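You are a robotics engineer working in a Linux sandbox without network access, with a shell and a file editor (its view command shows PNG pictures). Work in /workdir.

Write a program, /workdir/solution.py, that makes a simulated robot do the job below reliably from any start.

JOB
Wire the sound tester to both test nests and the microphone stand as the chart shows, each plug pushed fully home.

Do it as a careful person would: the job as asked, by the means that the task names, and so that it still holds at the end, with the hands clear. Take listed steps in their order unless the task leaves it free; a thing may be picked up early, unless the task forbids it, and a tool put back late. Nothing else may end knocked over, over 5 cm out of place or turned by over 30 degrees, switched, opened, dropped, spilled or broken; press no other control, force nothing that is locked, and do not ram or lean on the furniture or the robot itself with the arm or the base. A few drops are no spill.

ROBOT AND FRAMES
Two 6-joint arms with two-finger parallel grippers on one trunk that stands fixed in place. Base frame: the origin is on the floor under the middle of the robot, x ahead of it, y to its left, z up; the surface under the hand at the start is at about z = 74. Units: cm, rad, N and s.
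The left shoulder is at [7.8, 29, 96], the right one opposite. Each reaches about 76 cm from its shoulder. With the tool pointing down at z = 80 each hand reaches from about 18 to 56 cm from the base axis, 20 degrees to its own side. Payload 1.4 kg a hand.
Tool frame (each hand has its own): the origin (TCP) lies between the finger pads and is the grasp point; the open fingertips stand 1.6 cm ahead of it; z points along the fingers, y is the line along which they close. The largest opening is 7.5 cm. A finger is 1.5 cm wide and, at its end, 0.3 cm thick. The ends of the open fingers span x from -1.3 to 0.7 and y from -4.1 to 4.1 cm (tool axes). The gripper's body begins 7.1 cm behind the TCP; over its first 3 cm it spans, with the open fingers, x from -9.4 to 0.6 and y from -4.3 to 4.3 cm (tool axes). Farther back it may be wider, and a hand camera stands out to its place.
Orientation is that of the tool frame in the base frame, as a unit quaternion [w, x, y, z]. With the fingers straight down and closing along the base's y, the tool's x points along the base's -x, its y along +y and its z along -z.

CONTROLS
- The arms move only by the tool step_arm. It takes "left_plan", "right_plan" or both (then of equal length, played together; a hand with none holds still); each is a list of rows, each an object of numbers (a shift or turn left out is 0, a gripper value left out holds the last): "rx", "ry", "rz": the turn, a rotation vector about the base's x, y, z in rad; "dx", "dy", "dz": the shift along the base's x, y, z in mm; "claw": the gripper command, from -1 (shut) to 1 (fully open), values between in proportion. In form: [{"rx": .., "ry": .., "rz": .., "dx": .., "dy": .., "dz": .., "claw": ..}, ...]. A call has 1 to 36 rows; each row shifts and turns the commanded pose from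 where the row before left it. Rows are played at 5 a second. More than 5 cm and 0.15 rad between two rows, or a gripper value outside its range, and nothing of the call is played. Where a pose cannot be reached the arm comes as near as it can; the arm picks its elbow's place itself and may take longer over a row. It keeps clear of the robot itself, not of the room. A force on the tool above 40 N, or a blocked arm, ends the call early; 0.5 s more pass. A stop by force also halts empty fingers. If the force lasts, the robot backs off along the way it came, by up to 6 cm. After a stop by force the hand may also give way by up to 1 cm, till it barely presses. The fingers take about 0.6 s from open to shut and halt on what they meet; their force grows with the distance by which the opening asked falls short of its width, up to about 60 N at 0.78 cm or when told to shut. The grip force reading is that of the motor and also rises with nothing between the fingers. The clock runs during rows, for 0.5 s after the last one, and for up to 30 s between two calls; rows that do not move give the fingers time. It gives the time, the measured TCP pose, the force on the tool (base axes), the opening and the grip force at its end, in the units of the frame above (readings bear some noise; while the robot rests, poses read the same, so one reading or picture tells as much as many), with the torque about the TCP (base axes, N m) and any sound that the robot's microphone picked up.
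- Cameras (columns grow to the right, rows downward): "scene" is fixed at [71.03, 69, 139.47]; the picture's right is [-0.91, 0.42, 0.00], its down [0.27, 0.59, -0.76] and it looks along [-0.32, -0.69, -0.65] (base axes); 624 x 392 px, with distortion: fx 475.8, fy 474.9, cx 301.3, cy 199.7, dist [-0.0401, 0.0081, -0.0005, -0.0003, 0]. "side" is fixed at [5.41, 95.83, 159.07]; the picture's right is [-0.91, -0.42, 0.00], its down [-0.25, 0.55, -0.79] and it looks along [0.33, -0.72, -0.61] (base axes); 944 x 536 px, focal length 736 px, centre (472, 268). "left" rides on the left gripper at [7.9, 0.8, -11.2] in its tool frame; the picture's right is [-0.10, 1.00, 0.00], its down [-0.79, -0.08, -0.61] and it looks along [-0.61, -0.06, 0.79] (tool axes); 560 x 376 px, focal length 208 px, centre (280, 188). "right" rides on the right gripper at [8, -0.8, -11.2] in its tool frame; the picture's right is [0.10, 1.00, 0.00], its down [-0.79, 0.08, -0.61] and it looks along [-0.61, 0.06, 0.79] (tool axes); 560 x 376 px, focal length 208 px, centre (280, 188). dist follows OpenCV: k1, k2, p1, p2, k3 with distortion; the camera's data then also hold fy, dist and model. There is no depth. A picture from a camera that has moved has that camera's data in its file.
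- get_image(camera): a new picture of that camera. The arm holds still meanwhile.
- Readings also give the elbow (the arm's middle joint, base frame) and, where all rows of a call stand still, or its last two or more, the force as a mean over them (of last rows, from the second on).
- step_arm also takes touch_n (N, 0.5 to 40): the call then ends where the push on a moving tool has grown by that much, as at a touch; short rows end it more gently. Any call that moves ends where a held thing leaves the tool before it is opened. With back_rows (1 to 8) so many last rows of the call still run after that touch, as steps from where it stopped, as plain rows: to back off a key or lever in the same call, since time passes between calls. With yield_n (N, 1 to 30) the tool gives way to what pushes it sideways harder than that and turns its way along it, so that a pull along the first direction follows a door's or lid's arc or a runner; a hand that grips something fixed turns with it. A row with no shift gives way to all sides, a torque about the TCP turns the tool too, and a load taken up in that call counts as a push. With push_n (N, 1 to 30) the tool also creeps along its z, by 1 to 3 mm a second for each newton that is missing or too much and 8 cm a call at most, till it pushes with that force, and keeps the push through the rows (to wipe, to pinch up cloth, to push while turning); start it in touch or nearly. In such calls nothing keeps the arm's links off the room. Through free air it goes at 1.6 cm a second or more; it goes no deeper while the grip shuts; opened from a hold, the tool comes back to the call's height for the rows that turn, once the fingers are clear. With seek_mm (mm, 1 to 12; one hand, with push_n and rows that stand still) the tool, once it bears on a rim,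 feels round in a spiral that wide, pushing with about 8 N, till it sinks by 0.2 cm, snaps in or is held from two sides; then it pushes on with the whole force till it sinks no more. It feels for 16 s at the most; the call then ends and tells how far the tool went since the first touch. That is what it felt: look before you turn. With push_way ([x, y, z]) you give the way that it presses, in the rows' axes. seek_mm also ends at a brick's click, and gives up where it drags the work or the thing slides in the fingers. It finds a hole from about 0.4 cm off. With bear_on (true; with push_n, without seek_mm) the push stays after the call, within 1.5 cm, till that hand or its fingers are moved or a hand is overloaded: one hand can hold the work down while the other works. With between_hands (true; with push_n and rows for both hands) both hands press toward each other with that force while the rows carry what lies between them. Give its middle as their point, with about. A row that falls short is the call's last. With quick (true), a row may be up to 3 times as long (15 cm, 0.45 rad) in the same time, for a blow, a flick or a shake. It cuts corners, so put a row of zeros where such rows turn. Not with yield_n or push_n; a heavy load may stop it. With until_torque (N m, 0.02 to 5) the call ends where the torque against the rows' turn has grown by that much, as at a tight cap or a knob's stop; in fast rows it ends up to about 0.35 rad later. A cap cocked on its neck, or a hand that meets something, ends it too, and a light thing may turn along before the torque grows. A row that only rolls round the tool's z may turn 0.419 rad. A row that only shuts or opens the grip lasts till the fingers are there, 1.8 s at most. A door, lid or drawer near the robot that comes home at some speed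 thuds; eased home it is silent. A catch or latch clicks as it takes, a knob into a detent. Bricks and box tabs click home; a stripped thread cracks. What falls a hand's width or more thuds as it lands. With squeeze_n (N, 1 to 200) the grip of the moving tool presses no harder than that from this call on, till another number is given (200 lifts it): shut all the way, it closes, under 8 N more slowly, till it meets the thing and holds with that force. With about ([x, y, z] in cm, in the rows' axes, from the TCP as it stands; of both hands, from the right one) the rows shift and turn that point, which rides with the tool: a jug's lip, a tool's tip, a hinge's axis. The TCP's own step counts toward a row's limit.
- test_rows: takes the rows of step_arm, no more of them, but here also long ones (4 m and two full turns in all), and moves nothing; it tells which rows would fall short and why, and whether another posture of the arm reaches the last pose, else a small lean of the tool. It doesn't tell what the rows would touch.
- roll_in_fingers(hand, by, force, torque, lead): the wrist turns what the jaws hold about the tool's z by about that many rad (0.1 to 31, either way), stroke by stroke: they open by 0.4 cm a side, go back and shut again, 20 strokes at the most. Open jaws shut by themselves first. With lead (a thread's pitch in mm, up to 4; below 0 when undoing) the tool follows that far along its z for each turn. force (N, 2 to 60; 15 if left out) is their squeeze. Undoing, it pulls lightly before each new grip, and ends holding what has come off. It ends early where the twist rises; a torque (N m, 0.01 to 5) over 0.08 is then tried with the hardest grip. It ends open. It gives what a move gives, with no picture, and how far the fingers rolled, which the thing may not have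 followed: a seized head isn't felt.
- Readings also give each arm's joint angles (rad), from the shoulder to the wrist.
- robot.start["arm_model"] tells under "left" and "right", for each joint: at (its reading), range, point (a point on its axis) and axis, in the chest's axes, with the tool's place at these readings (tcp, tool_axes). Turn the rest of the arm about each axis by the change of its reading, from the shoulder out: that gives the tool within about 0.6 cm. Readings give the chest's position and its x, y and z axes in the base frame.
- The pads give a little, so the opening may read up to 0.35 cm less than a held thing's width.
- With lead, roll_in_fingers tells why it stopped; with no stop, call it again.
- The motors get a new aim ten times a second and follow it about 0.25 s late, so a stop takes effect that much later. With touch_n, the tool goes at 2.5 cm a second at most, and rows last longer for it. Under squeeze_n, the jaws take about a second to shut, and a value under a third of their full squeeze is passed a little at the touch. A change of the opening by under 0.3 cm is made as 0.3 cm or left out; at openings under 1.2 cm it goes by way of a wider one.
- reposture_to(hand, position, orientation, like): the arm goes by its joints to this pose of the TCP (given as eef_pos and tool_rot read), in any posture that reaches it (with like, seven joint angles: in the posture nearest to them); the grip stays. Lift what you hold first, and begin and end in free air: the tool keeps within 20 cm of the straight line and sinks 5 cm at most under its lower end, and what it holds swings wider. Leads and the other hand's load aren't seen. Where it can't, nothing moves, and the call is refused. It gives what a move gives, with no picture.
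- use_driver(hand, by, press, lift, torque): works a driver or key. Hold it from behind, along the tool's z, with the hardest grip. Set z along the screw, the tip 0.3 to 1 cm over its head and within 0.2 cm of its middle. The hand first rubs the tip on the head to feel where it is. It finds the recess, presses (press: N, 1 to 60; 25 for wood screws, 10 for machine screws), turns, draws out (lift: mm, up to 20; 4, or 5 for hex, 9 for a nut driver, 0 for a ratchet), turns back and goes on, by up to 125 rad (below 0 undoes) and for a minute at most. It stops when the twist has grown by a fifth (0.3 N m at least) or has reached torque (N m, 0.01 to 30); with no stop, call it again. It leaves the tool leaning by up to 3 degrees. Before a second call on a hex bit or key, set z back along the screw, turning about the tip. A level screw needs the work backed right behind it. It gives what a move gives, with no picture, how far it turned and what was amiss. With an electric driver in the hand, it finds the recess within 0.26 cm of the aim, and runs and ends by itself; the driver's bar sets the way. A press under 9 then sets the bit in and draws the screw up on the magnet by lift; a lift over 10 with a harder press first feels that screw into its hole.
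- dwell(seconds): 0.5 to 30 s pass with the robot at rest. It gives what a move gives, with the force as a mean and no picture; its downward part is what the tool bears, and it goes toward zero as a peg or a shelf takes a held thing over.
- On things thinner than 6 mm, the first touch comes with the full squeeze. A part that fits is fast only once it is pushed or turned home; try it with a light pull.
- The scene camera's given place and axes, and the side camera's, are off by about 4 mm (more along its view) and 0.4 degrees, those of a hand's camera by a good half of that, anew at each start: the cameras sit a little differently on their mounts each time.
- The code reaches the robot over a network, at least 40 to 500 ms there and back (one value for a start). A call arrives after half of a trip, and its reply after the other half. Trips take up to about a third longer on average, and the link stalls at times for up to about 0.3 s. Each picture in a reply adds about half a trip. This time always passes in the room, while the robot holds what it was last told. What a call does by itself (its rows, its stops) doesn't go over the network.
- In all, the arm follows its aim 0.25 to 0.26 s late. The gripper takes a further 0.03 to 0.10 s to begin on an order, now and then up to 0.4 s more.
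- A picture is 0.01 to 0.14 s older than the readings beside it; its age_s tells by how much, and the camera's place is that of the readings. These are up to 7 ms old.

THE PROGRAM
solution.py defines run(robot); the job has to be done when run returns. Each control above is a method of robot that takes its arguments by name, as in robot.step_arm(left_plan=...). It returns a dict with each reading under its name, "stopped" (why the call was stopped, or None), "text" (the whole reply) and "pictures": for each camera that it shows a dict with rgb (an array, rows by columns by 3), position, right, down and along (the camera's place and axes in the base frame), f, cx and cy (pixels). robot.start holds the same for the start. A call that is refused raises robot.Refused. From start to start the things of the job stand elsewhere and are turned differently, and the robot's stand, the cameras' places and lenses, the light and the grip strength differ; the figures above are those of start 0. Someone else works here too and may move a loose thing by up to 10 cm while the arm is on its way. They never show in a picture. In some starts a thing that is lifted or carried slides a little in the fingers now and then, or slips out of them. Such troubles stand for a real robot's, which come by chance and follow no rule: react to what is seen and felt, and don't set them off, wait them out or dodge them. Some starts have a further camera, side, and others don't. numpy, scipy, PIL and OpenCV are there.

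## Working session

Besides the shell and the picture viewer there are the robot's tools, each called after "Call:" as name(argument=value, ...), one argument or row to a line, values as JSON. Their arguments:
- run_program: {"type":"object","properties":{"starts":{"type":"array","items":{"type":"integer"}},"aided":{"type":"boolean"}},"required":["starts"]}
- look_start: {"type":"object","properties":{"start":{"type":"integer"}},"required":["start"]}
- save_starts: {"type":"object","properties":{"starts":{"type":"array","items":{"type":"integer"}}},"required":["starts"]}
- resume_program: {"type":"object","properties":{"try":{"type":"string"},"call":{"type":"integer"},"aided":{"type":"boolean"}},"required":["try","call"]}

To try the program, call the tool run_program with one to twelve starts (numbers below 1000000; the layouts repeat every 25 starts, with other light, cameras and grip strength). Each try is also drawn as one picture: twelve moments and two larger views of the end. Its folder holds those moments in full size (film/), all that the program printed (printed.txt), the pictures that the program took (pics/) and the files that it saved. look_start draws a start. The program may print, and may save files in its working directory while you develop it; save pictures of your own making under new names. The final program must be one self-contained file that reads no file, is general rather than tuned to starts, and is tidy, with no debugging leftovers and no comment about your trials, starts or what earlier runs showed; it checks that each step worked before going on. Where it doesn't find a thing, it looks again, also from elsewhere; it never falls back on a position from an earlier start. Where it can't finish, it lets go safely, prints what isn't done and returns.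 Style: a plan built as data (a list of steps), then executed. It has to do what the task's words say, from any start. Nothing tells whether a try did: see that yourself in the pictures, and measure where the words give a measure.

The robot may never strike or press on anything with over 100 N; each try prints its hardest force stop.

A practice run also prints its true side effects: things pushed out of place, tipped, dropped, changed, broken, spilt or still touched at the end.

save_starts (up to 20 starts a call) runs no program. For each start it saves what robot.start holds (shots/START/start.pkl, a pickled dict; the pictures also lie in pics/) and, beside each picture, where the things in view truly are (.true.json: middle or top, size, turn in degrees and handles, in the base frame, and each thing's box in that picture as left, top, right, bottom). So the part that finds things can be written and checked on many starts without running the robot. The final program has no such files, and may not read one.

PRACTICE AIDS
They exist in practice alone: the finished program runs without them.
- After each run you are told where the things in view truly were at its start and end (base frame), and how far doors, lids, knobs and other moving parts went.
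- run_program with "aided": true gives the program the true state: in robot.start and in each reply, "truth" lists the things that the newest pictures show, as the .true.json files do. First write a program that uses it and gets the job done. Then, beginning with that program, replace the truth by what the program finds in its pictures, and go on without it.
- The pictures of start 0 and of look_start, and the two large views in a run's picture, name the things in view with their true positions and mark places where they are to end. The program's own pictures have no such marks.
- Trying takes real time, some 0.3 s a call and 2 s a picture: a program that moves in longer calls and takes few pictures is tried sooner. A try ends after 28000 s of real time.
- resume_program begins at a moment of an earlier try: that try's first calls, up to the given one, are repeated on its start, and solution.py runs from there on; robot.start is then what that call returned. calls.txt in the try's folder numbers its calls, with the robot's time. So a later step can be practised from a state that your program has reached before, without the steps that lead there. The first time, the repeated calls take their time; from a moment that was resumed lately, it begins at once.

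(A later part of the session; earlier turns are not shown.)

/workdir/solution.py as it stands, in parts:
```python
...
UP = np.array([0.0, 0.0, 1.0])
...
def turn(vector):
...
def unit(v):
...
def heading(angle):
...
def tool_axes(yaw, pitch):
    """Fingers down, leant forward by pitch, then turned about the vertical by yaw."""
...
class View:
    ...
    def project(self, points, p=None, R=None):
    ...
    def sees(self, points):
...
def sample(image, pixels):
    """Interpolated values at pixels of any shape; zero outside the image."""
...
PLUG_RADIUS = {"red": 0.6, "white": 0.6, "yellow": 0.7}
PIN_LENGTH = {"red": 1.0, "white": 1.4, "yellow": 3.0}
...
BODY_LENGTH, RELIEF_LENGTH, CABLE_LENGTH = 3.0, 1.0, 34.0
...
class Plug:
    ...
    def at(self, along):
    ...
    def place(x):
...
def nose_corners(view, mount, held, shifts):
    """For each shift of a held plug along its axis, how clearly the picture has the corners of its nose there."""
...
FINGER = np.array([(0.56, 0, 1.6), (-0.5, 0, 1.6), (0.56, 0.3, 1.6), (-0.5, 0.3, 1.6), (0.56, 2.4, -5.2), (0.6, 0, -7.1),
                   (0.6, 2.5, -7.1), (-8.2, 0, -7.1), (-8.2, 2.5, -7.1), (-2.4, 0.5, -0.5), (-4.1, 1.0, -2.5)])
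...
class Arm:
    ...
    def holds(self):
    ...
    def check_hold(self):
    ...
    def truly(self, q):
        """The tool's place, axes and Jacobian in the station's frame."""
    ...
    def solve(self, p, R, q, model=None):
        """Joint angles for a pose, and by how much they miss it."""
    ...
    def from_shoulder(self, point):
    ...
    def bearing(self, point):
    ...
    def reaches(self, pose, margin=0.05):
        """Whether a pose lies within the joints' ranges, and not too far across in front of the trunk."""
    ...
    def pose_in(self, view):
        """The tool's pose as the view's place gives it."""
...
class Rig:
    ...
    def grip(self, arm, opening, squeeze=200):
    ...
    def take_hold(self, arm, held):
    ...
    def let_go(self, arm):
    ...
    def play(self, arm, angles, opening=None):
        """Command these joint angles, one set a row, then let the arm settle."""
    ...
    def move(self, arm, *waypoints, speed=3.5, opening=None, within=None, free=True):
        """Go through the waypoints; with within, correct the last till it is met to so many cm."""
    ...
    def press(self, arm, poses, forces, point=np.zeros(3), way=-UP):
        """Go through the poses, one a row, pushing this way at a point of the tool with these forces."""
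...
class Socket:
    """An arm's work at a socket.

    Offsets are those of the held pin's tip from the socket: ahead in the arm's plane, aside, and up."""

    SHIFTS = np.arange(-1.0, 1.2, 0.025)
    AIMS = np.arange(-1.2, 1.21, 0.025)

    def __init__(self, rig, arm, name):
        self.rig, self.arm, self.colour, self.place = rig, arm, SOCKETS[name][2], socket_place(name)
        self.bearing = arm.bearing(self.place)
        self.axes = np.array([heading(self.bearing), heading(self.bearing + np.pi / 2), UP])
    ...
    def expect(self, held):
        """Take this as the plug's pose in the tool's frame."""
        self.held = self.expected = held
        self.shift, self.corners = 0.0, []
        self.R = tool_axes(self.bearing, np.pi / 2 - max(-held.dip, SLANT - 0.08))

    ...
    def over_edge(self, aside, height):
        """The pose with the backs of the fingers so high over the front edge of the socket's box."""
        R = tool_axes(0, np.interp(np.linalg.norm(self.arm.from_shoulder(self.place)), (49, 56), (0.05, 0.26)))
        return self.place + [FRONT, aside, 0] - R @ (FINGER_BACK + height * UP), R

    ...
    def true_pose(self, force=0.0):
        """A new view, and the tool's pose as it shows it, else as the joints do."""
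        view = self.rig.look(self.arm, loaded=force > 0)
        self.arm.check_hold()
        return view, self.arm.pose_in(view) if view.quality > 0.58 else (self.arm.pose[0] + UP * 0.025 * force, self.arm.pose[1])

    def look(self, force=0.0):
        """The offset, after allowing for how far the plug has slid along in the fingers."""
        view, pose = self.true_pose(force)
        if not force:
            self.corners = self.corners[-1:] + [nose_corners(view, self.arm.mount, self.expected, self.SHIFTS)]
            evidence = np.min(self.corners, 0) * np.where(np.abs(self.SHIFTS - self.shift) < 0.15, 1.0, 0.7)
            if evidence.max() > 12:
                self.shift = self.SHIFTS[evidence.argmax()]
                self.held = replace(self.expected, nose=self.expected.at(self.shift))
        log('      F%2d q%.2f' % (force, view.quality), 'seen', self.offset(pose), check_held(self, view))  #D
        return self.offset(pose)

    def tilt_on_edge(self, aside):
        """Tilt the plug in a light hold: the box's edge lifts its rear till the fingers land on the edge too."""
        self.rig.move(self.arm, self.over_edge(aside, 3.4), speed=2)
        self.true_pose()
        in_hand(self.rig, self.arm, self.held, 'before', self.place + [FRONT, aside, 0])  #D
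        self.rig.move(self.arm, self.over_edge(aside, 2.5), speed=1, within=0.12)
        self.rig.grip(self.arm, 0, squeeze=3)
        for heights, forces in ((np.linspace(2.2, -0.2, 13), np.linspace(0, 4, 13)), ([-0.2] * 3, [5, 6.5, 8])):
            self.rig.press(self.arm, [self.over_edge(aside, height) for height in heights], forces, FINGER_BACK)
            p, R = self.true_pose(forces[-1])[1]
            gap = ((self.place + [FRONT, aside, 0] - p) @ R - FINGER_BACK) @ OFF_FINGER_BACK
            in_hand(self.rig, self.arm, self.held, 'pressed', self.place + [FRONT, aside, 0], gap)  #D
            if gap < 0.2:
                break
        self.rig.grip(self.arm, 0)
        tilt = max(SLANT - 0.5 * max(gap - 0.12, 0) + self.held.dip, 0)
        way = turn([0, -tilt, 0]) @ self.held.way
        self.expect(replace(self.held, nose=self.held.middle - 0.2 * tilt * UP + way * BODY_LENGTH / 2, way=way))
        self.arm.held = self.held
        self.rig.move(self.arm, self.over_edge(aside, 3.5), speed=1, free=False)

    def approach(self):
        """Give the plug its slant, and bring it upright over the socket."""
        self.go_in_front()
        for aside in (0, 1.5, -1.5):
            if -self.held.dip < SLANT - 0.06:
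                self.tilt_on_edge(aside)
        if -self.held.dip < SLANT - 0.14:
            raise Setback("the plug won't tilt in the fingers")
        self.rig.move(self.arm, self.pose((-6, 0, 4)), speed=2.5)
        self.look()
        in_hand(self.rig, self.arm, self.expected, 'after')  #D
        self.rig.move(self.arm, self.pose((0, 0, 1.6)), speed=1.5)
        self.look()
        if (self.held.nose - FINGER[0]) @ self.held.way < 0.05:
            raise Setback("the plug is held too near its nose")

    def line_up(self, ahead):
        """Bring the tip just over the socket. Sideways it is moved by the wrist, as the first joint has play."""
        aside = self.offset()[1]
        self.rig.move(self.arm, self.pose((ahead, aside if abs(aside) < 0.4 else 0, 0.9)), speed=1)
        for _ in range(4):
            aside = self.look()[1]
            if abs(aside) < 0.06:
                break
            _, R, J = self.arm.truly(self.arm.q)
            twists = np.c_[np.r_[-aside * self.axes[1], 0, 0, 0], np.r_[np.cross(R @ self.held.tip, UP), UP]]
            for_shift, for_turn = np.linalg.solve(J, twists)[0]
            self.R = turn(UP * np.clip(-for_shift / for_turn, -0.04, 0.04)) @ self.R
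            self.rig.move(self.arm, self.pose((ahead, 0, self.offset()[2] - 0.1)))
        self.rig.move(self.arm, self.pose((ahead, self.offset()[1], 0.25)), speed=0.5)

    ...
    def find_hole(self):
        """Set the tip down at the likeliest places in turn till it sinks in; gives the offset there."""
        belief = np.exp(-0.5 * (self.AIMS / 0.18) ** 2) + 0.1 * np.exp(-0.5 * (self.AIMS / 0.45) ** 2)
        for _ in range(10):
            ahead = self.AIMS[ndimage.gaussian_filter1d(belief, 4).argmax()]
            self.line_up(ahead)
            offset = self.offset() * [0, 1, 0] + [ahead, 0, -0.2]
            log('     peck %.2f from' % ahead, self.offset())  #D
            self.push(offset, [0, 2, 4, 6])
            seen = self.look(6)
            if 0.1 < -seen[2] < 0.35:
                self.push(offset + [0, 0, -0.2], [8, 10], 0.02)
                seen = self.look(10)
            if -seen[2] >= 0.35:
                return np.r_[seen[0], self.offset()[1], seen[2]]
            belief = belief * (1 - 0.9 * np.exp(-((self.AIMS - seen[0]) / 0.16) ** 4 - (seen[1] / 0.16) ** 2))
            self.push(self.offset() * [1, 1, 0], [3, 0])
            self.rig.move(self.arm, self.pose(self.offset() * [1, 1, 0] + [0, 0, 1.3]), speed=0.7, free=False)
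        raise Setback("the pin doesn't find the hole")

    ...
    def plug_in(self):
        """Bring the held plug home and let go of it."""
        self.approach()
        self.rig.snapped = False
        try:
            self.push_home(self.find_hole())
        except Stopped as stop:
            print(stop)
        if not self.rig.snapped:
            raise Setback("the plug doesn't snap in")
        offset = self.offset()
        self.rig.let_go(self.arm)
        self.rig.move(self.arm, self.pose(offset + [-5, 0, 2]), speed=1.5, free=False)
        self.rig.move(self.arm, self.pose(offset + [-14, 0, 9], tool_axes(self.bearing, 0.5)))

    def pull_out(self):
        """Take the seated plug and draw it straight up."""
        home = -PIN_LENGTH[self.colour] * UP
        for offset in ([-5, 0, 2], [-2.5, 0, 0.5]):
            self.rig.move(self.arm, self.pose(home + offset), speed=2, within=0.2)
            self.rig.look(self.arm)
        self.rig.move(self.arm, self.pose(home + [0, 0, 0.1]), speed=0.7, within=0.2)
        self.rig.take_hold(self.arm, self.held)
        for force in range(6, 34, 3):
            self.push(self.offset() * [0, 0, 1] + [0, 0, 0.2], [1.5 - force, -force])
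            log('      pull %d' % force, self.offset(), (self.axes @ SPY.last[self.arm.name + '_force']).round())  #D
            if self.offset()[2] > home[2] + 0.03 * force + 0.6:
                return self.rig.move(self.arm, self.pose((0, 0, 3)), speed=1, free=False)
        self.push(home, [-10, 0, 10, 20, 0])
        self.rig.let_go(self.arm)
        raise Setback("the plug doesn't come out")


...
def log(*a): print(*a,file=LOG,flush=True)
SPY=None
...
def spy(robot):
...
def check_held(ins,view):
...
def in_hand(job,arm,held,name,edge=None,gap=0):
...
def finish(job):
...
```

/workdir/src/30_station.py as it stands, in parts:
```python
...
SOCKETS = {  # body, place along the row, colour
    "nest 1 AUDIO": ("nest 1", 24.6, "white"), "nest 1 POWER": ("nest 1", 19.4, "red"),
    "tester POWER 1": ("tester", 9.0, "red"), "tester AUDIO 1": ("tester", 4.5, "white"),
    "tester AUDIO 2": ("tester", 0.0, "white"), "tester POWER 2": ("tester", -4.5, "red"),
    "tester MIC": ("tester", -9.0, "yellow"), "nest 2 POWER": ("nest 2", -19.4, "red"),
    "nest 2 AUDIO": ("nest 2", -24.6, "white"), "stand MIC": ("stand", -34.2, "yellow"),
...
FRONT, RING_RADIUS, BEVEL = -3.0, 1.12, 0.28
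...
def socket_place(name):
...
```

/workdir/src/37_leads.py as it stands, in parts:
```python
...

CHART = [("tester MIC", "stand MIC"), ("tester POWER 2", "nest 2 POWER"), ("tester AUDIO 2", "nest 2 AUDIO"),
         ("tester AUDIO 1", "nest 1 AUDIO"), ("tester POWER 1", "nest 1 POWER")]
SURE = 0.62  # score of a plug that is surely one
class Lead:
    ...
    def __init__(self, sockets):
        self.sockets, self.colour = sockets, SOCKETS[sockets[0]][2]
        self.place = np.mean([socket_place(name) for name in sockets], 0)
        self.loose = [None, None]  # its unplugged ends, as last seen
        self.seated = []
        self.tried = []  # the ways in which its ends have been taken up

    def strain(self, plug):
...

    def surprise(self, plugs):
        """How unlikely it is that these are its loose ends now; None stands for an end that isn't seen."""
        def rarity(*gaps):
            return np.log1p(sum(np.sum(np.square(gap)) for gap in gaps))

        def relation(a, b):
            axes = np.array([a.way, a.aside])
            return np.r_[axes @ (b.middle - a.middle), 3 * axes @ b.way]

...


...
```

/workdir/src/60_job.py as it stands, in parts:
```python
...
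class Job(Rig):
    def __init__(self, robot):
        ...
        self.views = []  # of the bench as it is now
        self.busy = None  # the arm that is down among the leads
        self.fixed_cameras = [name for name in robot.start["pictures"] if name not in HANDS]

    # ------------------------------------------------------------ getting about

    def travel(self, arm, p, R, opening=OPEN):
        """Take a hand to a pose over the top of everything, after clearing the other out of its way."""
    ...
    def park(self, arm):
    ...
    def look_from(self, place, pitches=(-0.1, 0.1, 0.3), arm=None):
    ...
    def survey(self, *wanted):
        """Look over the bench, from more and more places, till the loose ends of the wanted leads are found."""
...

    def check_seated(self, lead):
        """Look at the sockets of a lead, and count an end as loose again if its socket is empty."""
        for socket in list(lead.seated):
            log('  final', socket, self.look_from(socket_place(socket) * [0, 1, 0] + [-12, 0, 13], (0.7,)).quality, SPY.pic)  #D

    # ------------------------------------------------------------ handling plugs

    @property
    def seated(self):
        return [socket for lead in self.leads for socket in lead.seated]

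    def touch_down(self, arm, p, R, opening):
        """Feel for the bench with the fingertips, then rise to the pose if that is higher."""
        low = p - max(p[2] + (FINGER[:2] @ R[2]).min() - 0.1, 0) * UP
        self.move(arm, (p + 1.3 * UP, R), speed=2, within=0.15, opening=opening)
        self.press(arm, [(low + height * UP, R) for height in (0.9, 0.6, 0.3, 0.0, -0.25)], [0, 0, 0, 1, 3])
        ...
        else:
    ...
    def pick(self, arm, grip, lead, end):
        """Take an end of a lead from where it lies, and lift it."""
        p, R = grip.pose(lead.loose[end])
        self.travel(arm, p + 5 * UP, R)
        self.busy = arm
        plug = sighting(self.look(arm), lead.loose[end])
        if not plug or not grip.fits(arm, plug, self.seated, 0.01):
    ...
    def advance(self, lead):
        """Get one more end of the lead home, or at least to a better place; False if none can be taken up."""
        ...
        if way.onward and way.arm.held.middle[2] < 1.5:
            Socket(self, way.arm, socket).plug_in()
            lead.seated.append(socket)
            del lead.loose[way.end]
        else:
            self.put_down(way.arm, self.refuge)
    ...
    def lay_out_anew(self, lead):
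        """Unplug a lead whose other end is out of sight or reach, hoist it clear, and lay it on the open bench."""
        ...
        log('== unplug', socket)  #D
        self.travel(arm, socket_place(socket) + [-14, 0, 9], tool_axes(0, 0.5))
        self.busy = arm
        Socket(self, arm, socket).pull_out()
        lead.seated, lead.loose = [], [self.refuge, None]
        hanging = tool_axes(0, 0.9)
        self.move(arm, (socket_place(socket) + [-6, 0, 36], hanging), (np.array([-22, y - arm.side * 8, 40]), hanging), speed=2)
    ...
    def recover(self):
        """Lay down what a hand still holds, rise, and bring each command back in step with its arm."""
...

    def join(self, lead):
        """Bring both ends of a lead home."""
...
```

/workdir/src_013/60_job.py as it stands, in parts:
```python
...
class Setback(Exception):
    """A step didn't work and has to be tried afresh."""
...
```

```bash
cd /workdir && rm -rf src_015 && cp -r src src_015 && cat > src/58_insertion.py <<'EOF'


# ---------------------------------------------------------------- plugging in

SLANT = np.radians(30)  # of a plug in the fingers: when it is upright, the hand and its camera then clear the bench
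LEAST_SLANT = np.radians(25.5)
FINGER_BACK = np.array([-1.9, 0, 0.07])  # a point on the fingers' sloping back edge
OFF_FINGER_BACK = np.array([-0.749, 0, 0.663])
EDGE_PITCH = {"red": 0.38, "white": 0.3, "yellow": 0.05}  # of the hand, at which a slanted pin still clears the bench


class Socket:
    """An arm's work at a socket.

    Offsets are those of the held pin's tip from the socket: ahead in the arm's plane, aside, and up."""

    SHIFTS = np.arange(-1.0, 1.2, 0.025)
    AIMS = np.arange(-1.2, 1.21, 0.025)

    def __init__(self, rig, arm, name):
        self.rig, self.arm, self.colour, self.place = rig, arm, SOCKETS[name][2], socket_place(name)
        self.bearing, self.edge = arm.bearing(self.place), self.place + [FRONT, 0, 0]
        self.axes = np.array([heading(self.bearing), heading(self.bearing + np.pi / 2), UP])
        self.home = -PIN_LENGTH[self.colour] * UP
        self.picked = arm.held or self.slanted(0.9 * UP, SLANT)
        self.expect(self.picked)

    def slanted(self, middle, slant):
        way = np.array([np.cos(slant), 0, np.sin(slant)])
        return Plug(self.colour, middle + way * BODY_LENGTH / 2, way)

    def expect(self, held):
        """Take this as the plug's pose in the tool's frame."""
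        self.held = self.expected = held
        self.shift, self.corners = 0.0, []
        self.R = tool_axes(self.bearing, np.pi / 2 - max(-held.dip, LEAST_SLANT))

    def pose(self, offset, R=None):
        R = self.R if R is None else R
        return self.place + np.asarray(offset) @ self.axes - R @ self.held.tip, R

    def offset(self, pose=None):
        p, R = pose or self.arm.pose
        return self.axes @ (p + R @ self.held.tip - self.place)

    def over_edge(self, height):
        """The pose with the backs of the fingers so high over the front edge of the socket's box."""
        for_reach = np.interp(np.linalg.norm(self.arm.from_shoulder(self.place)), (49, 56), (0.05, 0.26))
        R = tool_axes(0, max(EDGE_PITCH[self.colour], for_reach))
        return self.edge - R @ (FINGER_BACK + height * UP), R

    def in_reach(self):
        return self.arm.reaches(self.pose((0, 0, 1))) and self.arm.reaches(self.over_edge(3))

    def in_front(self, ahead, aside):
        return self.place + [ahead, aside, 5], tool_axes(self.bearing / 2, 0.35)

    def true_pose(self, force=0.0):
        """A new view, and the tool's pose as it shows it, else as the joints do."""
        view = self.rig.look(self.arm, loaded=force > 0)
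        self.arm.check_hold()
        return view, self.arm.pose_in(view) if view.quality > 0.58 else (self.arm.pose[0] + UP * 0.025 * force, self.arm.pose[1])

    def look(self, force=0.0):
        """The offset, after allowing for how far the plug has slid along in the fingers."""
        view, pose = self.true_pose(force)
        if not force:
            self.corners = self.corners[-1:] + [nose_corners(view, self.arm.mount, self.expected, self.SHIFTS)]
            evidence = np.min(self.corners, 0) * np.where(np.abs(self.SHIFTS - self.shift) < 0.15, 1.0, 0.7)
            if evidence.max() > 12:
                self.shift = self.SHIFTS[evidence.argmax()]
                self.held = replace(self.expected, nose=self.expected.at(self.shift))
        log('      F%2d q%.2f' % (force, view.quality), 'seen', self.offset(pose), check_held(self, view))  #D
        return self.offset(pose)

    def tilt_on_edge(self, aside):
        """Tilt the plug in a light hold: the box's edge lifts its rear till the fingers land on the edge too.

        The hand comes from so far aside, for the cable to trail there and not get under the fingers."""
        self.rig.move(self.arm, self.in_front(-13, aside), self.in_front(-9, aside / 5), self.over_edge(3.4), speed=2.5)
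        self.true_pose()
        in_hand(self.rig, self.arm, self.held, 'before', self.edge, aside)  #D
        self.rig.move(self.arm, self.over_edge(2.5), speed=1, within=0.12)
        self.rig.grip(self.arm, 0, squeeze=3)
        for heights, forces in ((np.linspace(2.2, -0.2, 13), np.linspace(0, 4, 13)), ([-0.2] * 3, [5, 6.5, 8])):
            self.rig.press(self.arm, [self.over_edge(height) for height in heights], forces, FINGER_BACK)
            p, R = self.true_pose(forces[-1])[1]
            edge = (self.edge - p) @ R
            gap = (edge - FINGER_BACK) @ OFF_FINGER_BACK
            (x, _, z), extra = self.picked.middle, PLUG_RADIUS[self.colour] - 0.6
            slant = max(0.373 + 0.117 * z - 0.158 * edge[2] - 0.3 * extra - 0.3 * max(gap - 0.2, 0), -self.held.dip)
            in_hand(self.rig, self.arm, self.slanted(np.array([x, 0, 0.2 + 0.63 * z - extra]), slant), 'pressed', self.edge, gap)  #D
            if gap < 0.2 and slant > LEAST_SLANT:
                break
        self.rig.grip(self.arm, 0)
        self.expect(self.slanted(np.array([x, 0, 0.2 + 0.63 * z - extra]), slant))
        self.arm.held = self.held
        self.rig.move(self.arm, self.over_edge(3.5), speed=1, free=False)
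        return slant > LEAST_SLANT

    def approach(self, sides):
        """Give the plug its slant, and bring it upright over the socket."""
        if -self.held.dip > LEAST_SLANT + 0.02:
            self.rig.move(self.arm, self.in_front(-14, 0), speed=2.5)
        elif not any(map(self.tilt_on_edge, sides)):
            raise Setback("the plug won't tilt in the fingers")
        self.rig.move(self.arm, self.pose((-6, 0, 4)), speed=2.5)
        self.look()
        in_hand(self.rig, self.arm, self.expected, 'after')  #D
        self.rig.move(self.arm, self.pose((0, 0, 1.6)), speed=1.5)
        self.look()
        if (self.held.nose - FINGER[0]) @ self.held.way < 0.05:
            raise Setback("the plug is held too near its nose")

    def line_up(self, ahead):
        """Bring the tip just over the socket. Sideways it is moved by the wrist, as the first joint has play."""
        aside = self.offset()[1]
        self.rig.move(self.arm, self.pose((ahead, aside if abs(aside) < 0.4 else 0, 0.9)), speed=1)
        for _ in range(4):
            aside = self.look()[1]
            if abs(aside) < 0.06:
                break
            _, R, J = self.arm.truly(self.arm.q)
            twists = np.c_[np.r_[-aside * self.axes[1], 0, 0, 0], np.r_[np.cross(R @ self.held.tip, UP), UP]]
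            for_shift, for_turn = np.linalg.solve(J, twists)[0]
            self.R = turn(UP * np.clip(-for_shift / for_turn, -0.04, 0.04)) @ self.R
            self.rig.move(self.arm, self.pose((ahead, 0, self.offset()[2] - 0.1)))
        self.rig.move(self.arm, self.pose((ahead, self.offset()[1], 0.25)), speed=0.5)

    def push(self, offset, forces, rock=0.0):
        """Press at this offset with these forces in turn, then rock the plug about its tip by so many rad."""
        lean = 0.35 * np.clip((forces[-1] - 12) / 16, 0, 1)
        tilts = [np.array([min(rock, 0.03) * np.sin(3 * angle), rock * np.sin(angle), 0]) @ self.axes
                 for angle in np.arange(1, 12 * (rock > 0)) * np.pi / 6]
        poses = [self.pose(offset, turn(tilt) @ self.R) for tilt in [0 * UP] * len(forces) + tilts + [0 * UP]]
        self.rig.press(self.arm, poses, np.pad(forces, (0, len(tilts) + 1), "edge"), self.held.tip,
                       unit(lean * self.axes[0] - UP))

    def find_hole(self):
        """Set the tip down at the likeliest places in turn till it sinks in; gives the offset there."""
        belief = np.exp(-0.5 * (self.AIMS / 0.18) ** 2) + 0.1 * np.exp(-0.5 * (self.AIMS / 0.45) ** 2)
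        for _ in range(14):
            ahead = self.AIMS[ndimage.gaussian_filter1d(belief, 4).argmax()]
            self.line_up(ahead)
            offset = self.offset() * [0, 1, 0] + [ahead, 0, -0.2]
            log('     peck %.2f from' % ahead, self.offset())  #D
            self.push(offset, [0, 2, 4, 6])
            seen = self.look(6)
            if 0.1 < -seen[2] < 0.35:
                self.push(offset + [0, 0, -0.2], [8, 10], 0.025)
                seen = self.look(10)
            if -seen[2] >= 0.35:
                return np.r_[seen[0], self.offset()[1], seen[2]]
            belief = belief * (1 - 0.9 * np.exp(-((self.AIMS - seen[0]) / 0.16) ** 4 - (seen[1] / 0.16) ** 2))
            self.push(self.offset() * [1, 1, 0], [3, 0])
            self.rig.move(self.arm, self.pose(self.offset() * [1, 1, 0] + [0, 0, 1.3]), speed=0.7, free=False)
        raise Setback("the pin doesn't find the hole")

    def bear(self, offset, force, rock):
        """Push the plug down the hole at this offset, or pull it up; gives how far it went."""
        ahead, _, height = self.offset()
        try:
            self.push([(ahead + offset[0]) / 2, offset[1], height - 0.15 * np.sign(force)], [0.9 * force, force], rock)
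        except Stopped as stop:
            print(stop)
        log('      push %d' % force, self.offset(), (self.axes @ SPY.last[self.arm.name + '_force']).round())  #D
        return abs(height - self.offset()[2])

    def ease(self, offset, force):
        self.push(np.r_[offset[:2], self.offset()[2] + 0.015 * force], [0.6 * force, 0.3 * force, 0])

    def push_home(self, offset):
        """Push harder and harder till the plug snaps in, then rock it onto its seat."""
        force = 9
        for _ in range(20):
            sunk = self.bear(offset, force, np.interp(force, (12, 15, 21), (0, 0.035, 0.09)))
            if self.rig.snapped or force > 29:
                break
            force += 3 * (sunk < 0.3)
        log('     snapped', self.rig.snapped, force)  #D
        if self.rig.snapped:
            force = np.clip(force, 18, 21)
            for share in (0.85, 1):
                self.bear(offset, share * force, 0.045)
        self.ease(offset, force)

    def draw_out(self):
        """Pull harder and harder till the plug comes up with the hand; False if it stays."""
        start = self.offset()
        for force in range(6, 34, 3):
            self.bear(start, -force, np.interp(force, (15, 21), (0, 0.06)))
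            if self.offset()[2] > start[2] + 0.04 * force + 0.7:
                self.rig.move(self.arm, self.pose((0, 0, 3)), speed=1, free=False)
                return self.arm.holds()
        self.ease(start, -force)
        return False

    def take_standing(self):
        """Take hold of the plug that stands in the socket."""
        self.expect(self.slanted(0.9 * UP, SLANT))
        for offset in ([-5, 0, 2], [-2.5, 0, 0.5]):
            self.rig.move(self.arm, self.pose(self.home + offset), speed=2, within=0.2)
            self.rig.look(self.arm)
        self.rig.move(self.arm, self.pose(self.home + [0, 0, 0.1]), speed=0.7, within=0.2)
        self.rig.take_hold(self.arm, self.held)

    def leave(self):
        self.rig.let_go(self.arm)
        self.rig.move(self.arm, self.pose(self.offset() + [-5, 0, 2]), speed=1.5, free=False)

    def plug_in(self, sides):
        """Bring the held plug into the socket and let go of it; False if it sticks there without having snapped in."""
        self.approach(sides)
        self.rig.snapped = False
        self.push_home(self.find_hole())
        if not self.rig.snapped:
            if self.draw_out():
                raise Setback("the plug doesn't snap in")
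            self.leave()
            self.take_standing()
            self.push_home(self.offset())
        self.leave()
        return self.rig.snapped

    def unplug(self):
        self.take_standing()
        if not self.draw_out():
            self.leave()
            self.take_standing()
            self.push_home(self.offset())
            self.leave()
            raise Setback("the plug doesn't come out")

    def retreat(self):
        self.rig.move(self.arm, self.pose((-14, 0, 8), tool_axes(self.bearing, 0.5)))
EOF
python3 - <<'EOF'
import re
p='/workdir/src/60_job.py'; s=open(p).read()
s=s.replace('''        self.busy = None  # the arm that is down among the leads
''','''        self.busy = None  # the arm that is down among the leads
        self.refuge = None  # where the plug that it holds can be laid down
        self.checked = set()  # the leads that were seen in their sockets after the last handling
''')
s=s.replace('''    def check_seated(self, lead):
        """Look at the sockets of a lead, and count an end as loose again if its socket is empty."""
        for socket in list(lead.seated):
            log('  final', socket, self.look_from(socket_place(socket) * [0, 1, 0] + [-12, 0, 13], (0.7,)).quality, SPY.pic)  #D
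''','''    def check_seated(self, lead):
        """Look at the sockets of a lead, and count an end as loose again if its socket is empty from two sides."""
        if lead in self.checked or not lead.seated:
            return
        empty = list(lead.seated)
        for aside in (0, 5):
            if empty:
                view = self.look_from((-12, lead.place[1] - aside * np.sign(lead.place[1]), 13), (0.65,))
                log('  final', lead.sockets, '#%d %.2f' % (SPY.pic, view.quality), [round(hole_contrast(view, s), 2) for s in empty])  #D
                empty = [socket for socket in empty if view.quality > 0.58 and hole_contrast(view, socket) > 0.42]
        for socket in empty:
            lead.seated.remove(socket)
            lead.loose.append(None)
        self.checked.add(lead)
''')
s=s.replace('''        p, R = grip.pose(lead.loose[end])
        self.travel(arm, p + 5 * UP, R)
        self.busy = arm
''','''        p, R = grip.pose(lead.loose[end])
        self.begin_handling(arm, p + 5 * UP, R)
''')
s=s.replace('''    def touch_down(self''','''    def begin_handling(self, arm, p, R):
        self.park(self.arms[arm.side > 0])
        self.travel(arm, p, R)
        self.busy, self.checked = arm, set()

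    def touch_down(self''')
s=s.replace('''            Socket(self, way.arm, socket).plug_in()
            lead.seated.append(socket)
            del lead.loose[way.end]
''','''            work = Socket(self, way.arm, socket)
            if not work.plug_in(lead.sides(socket, way.place)):
                lead.stuck.add(socket)
            lead.seated.append(socket)
            del lead.loose[way.end]
            work.retreat()
''')
s=s.replace('''        self.travel(arm, socket_place(socket) + [-14, 0, 9], tool_axes(0, 0.5))
        self.busy = arm
        Socket(self, arm, socket).pull_out()
        lead.seated, lead.loose = [], [self.refuge, None]
''','''        self.begin_handling(arm, socket_place(socket) + [-14, 0, 9], tool_axes(0, 0.5))
        Socket(self, arm, socket).unplug()
        lead.seated, lead.stuck, lead.loose = [], set(), [self.refuge, None]
''')
i=s.index('    def join(self, lead):')
s=s[:i]+'''    def join(self, lead, resort):
        """Bring both ends of a lead home; as a last resort, begin anew with it."""
        self.check_seated(lead)
        for _ in range(8):
            if not lead.loose:
                break
            self.busy = None
            try:
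                if not self.advance(lead):
                    if not (resort and lead.seated):
                        break
                    resort = False
                    self.lay_out_anew(lead)
            except Setback as trouble:
                print(f"{lead.colour} lead: {trouble}")
                log('   SETBACK', trouble)  #D
                self.recover()
        return not lead.loose and not lead.stuck

    def find_leads(self):
        self.survey(*self.leads)
        return True

    def clear(self, arm):
        self.park(arm)
        return arm.held is None


# ---------------------------------------------------------------- the plan

@dataclass
class Step:
    what: str
    action: partial  # tells whether it has worked
    vital: bool = False


def make_plan(job):
    """The later rounds over the leads check each of them, and make up for what is missing."""
    return [
        Step("find the tester", partial(job.locate_station), vital=True),
        *[Step(f"calibrate the {arm.name} arm", partial(job.calibrate, arm)) for arm in job.arms],
        Step("find the leads", partial(job.find_leads)),
        *[Step("join {} to {}".format(*lead.sockets), partial(job.join, lead, resort))
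          for resort in (False, True, True, True, False) for lead in job.leads],
        *[Step(f"take the {arm.name} hand clear", partial(job.clear, arm)) for arm in job.arms],
    ]


def run(robot):
    robot = spy(robot)  #D
    job, done = Job(robot), {}
    for step in make_plan(job):
        try:
            done[step.what] = step.action()
        except (Setback, robot.Refused) as trouble:
            print(f"{step.what}: {trouble}")
            log('   SETBACK', step.what, trouble)  #D
            done[step.what] = False
            job.recover()
        if step.vital and not done[step.what]:
            break
    missing = [what for what, worked in done.items() if not worked]
    print("Not done: " + "; ".join(missing) if missing else "All leads are plugged in.")
    finish(job)  #D
'''
open(p,'w').write(s)

p='/workdir/src/37_leads.py'; s=open(p).read()
s=s.replace('''CHART = [("tester MIC", "stand MIC"), ("tester POWER 2", "nest 2 POWER"), ("tester AUDIO 2", "nest 2 AUDIO"),
         ("tester AUDIO 1", "nest 1 AUDIO"), ("tester POWER 1", "nest 1 POWER")]''','''CHART = [("tester MIC", "stand MIC"), ("tester POWER 2", "nest 2 POWER"), ("tester POWER 1", "nest 1 POWER"),
         ("tester AUDIO 2", "nest 2 AUDIO"), ("tester AUDIO 1", "nest 1 AUDIO")]''')
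s=s.replace('''        self.seated = []
''','''        self.seated = []
        self.stuck = set()  # the sockets in which an end stands without having snapped in
''')
s=s.replace('''    def surprise(self, plugs):''','''    def sides(self, socket, place):
        """From how far aside to bring an end, taken up at this place, to the socket: a first and two further tries."""
        gap = (socket_place(self.seated[0]) if self.seated else place)[1] - socket_place(socket)[1]
        away = np.clip(23 - abs(gap), 0, 9) if self.seated else 9
        return np.copysign(1, gap) * np.array([9, -away, 14])

    def surprise(self, plugs):''')
open(p,'w').write(s)

p='/workdir/src/30_station.py'; s=open(p).read()
s+='''

def hole_contrast(view, socket):
    """How much darker than its ring the middle of a socket is: about 1 if it is empty, 0 if a plug covers it."""
    middles = socket_place(socket) + [(x, y, 0) for x, y in itertools.product(np.linspace(-0.2, 0.2, 5), repeat=2)]
    rings = middles[:, None] + 0.65 * np.array([heading(angle) for angle in np.arange(12) * np.pi / 6])
    ring, middle = (np.log(sample(view.rgb, view.project(points))[..., 0] + 15) for points in (rings, middles))
    return float((np.sort(ring)[:, 1] - middle).max() * view.sees(middles).all())
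'''
open(p,'w').write(s)
EOF
./mk.sh d; python3 -m pyflakes solution.py 2>&1 | head
```

```text
1640 solution.py
python3.13: No module named pyflakes
```

```bash
cd /workdir && python3 - <<'EOF'
p='/workdir/src/58_insertion.py'; s=open(p).read()
s=s.replace('''        self.rig.press(self.arm, poses, np.pad(forces, (0, len(tilts) + 1), "edge"), self.held.tip,
                       unit(lean * self.axes[0] - UP))
''','''        try:
            self.rig.press(self.arm, poses, np.pad(forces, (0, len(tilts) + 1), "edge"), self.held.tip,
                           unit(lean * self.axes[0] - UP))
        except Stopped as stop:
            print(stop)
''')
s=s.replace('''        try:
            self.push([(ahead + offset[0]) / 2, offset[1], height - 0.15 * np.sign(force)], [0.9 * force, force], rock)
        except Stopped as stop:
            print(stop)
''','''        self.push([(ahead + offset[0]) / 2, offset[1], height - 0.15 * np.sign(force)], [0.9 * force, force], rock)
''')
s=s.replace('''        """Bring the held plug into the socket and let go of it; False if it sticks there without having snapped in."""''','''        """Bring the held plug into the socket; False if it sticks there without having snapped in."""''')
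s=s.replace('''            self.push_home(self.offset())
        self.leave()
        return self.rig.snapped
''','''            self.push_home(self.offset())
        return self.rig.snapped
''')
s=s.replace('''    def retreat(self):
''','''    def retreat(self):
        self.leave()
''')
open(p,'w').write(s)
p='/workdir/src/60_job.py'; s=open(p).read()
s=s.replace('lead.sides(socket, way.place)','lead.sides(socket, y)')
s=s.replace('''            del lead.loose[way.end]
            work.retreat()
''','''            del lead.loose[way.end]
            way.arm.held = None
            work.retreat()
''')
s=s.replace('''            lead.seated.remove(socket)
''','''            lead.seated.remove(socket)
            lead.stuck.discard(socket)
''')
open(p,'w').write(s)
p='/workdir/src/37_leads.py'; s=open(p).read()
s=s.replace('''    def sides(self, socket, place):
        """From how far aside to bring an end, taken up at this place, to the socket: a first and two further tries."""
        gap = (socket_place(self.seated[0]) if self.seated else place)[1] - socket_place(socket)[1]
''','''    def sides(self, socket, y):
        """From how far aside to bring an end to the socket, if the lead lies at this y: three tries."""
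        gap = (socket_place(self.seated[0])[1] if self.seated else y) - socket_place(socket)[1]
''')
open(p,'w').write(s)
EOF
./mk.sh d; sed -n '/def advance/,/def lay_out_anew/p' src/60_job.py; grep -n "def plug_in" -A16 src/58_insertion.py
```

```text
1642 solution.py
    def advance(self, lead):
        """Get one more end of the lead home, or at least to a better place; False if none can be taken up."""
        self.survey(lead)
        y = np.mean([plug.middle[1] for plug in lead.loose if plug] or lead.place[1])
        socket = min(set(lead.sockets) - set(lead.seated), key=lambda name: abs(socket_place(name)[1] - y))
        log('== %s t=%.0f' % (socket, SPY.time), 'crowd', np.array([crowding(self.views, p) for p in lead.loose if p]))  #D
        for way in self.ways_to_fetch(lead, socket)[:8]:
            spot = self.spot_for(lead, lead.loose[way.end], way.arm, way.grip.pin_ahead, self.arms_for(socket)[0])
            if way.onward or spot:
                break
        else:
            return False
        lead.tried.append(way)
        self.inspect(lead, way.end)
        log('   roll' if way.onward else '   relocate', way.arm.name, '%.1f' % way.grip.pitch, way.grip.pin_ahead, check_plug(lead.loose[way.end]), *(['->', spot.nose, spot.way] if spot and not way.onward else []))  #D
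        self.refuge = spot or lead.loose[way.end]
        self.pick(way.arm, way.grip, lead, way.end)
        lead.loose[way.end] = self.refuge
        if way.onward and way.arm.held.middle[2] < 1.5:
            work = Socket(self, way.arm, socket)
            if not work.plug_in(lead.sides(socket, y)):
                lead.stuck.add(socket)
            lead.seated.append(socket)
            del lead.loose[way.end]
            way.arm.held = None
            work.retreat()
        else:
            self.put_down(way.arm, self.refuge)
        return True

    def lay_out_anew(self, lead):
211:    def plug_in(self, sides):
212-        """Bring the held plug into the socket; False if it sticks there without having snapped in."""
213-        self.approach(sides)
214-        self.rig.snapped = False
215-        self.push_home(self.find_hole())
216-        if not self.rig.snapped:
217-            if self.draw_out():
218-                raise Setback("the plug doesn't snap in")
219-            self.leave()
220-            self.take_standing()
221-            self.push_home(self.offset())
222-        return self.rig.snapped
223-
224-    def unplug(self):
225-        self.take_standing()
226-        if not self.draw_out():
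227-            self.leave()
```

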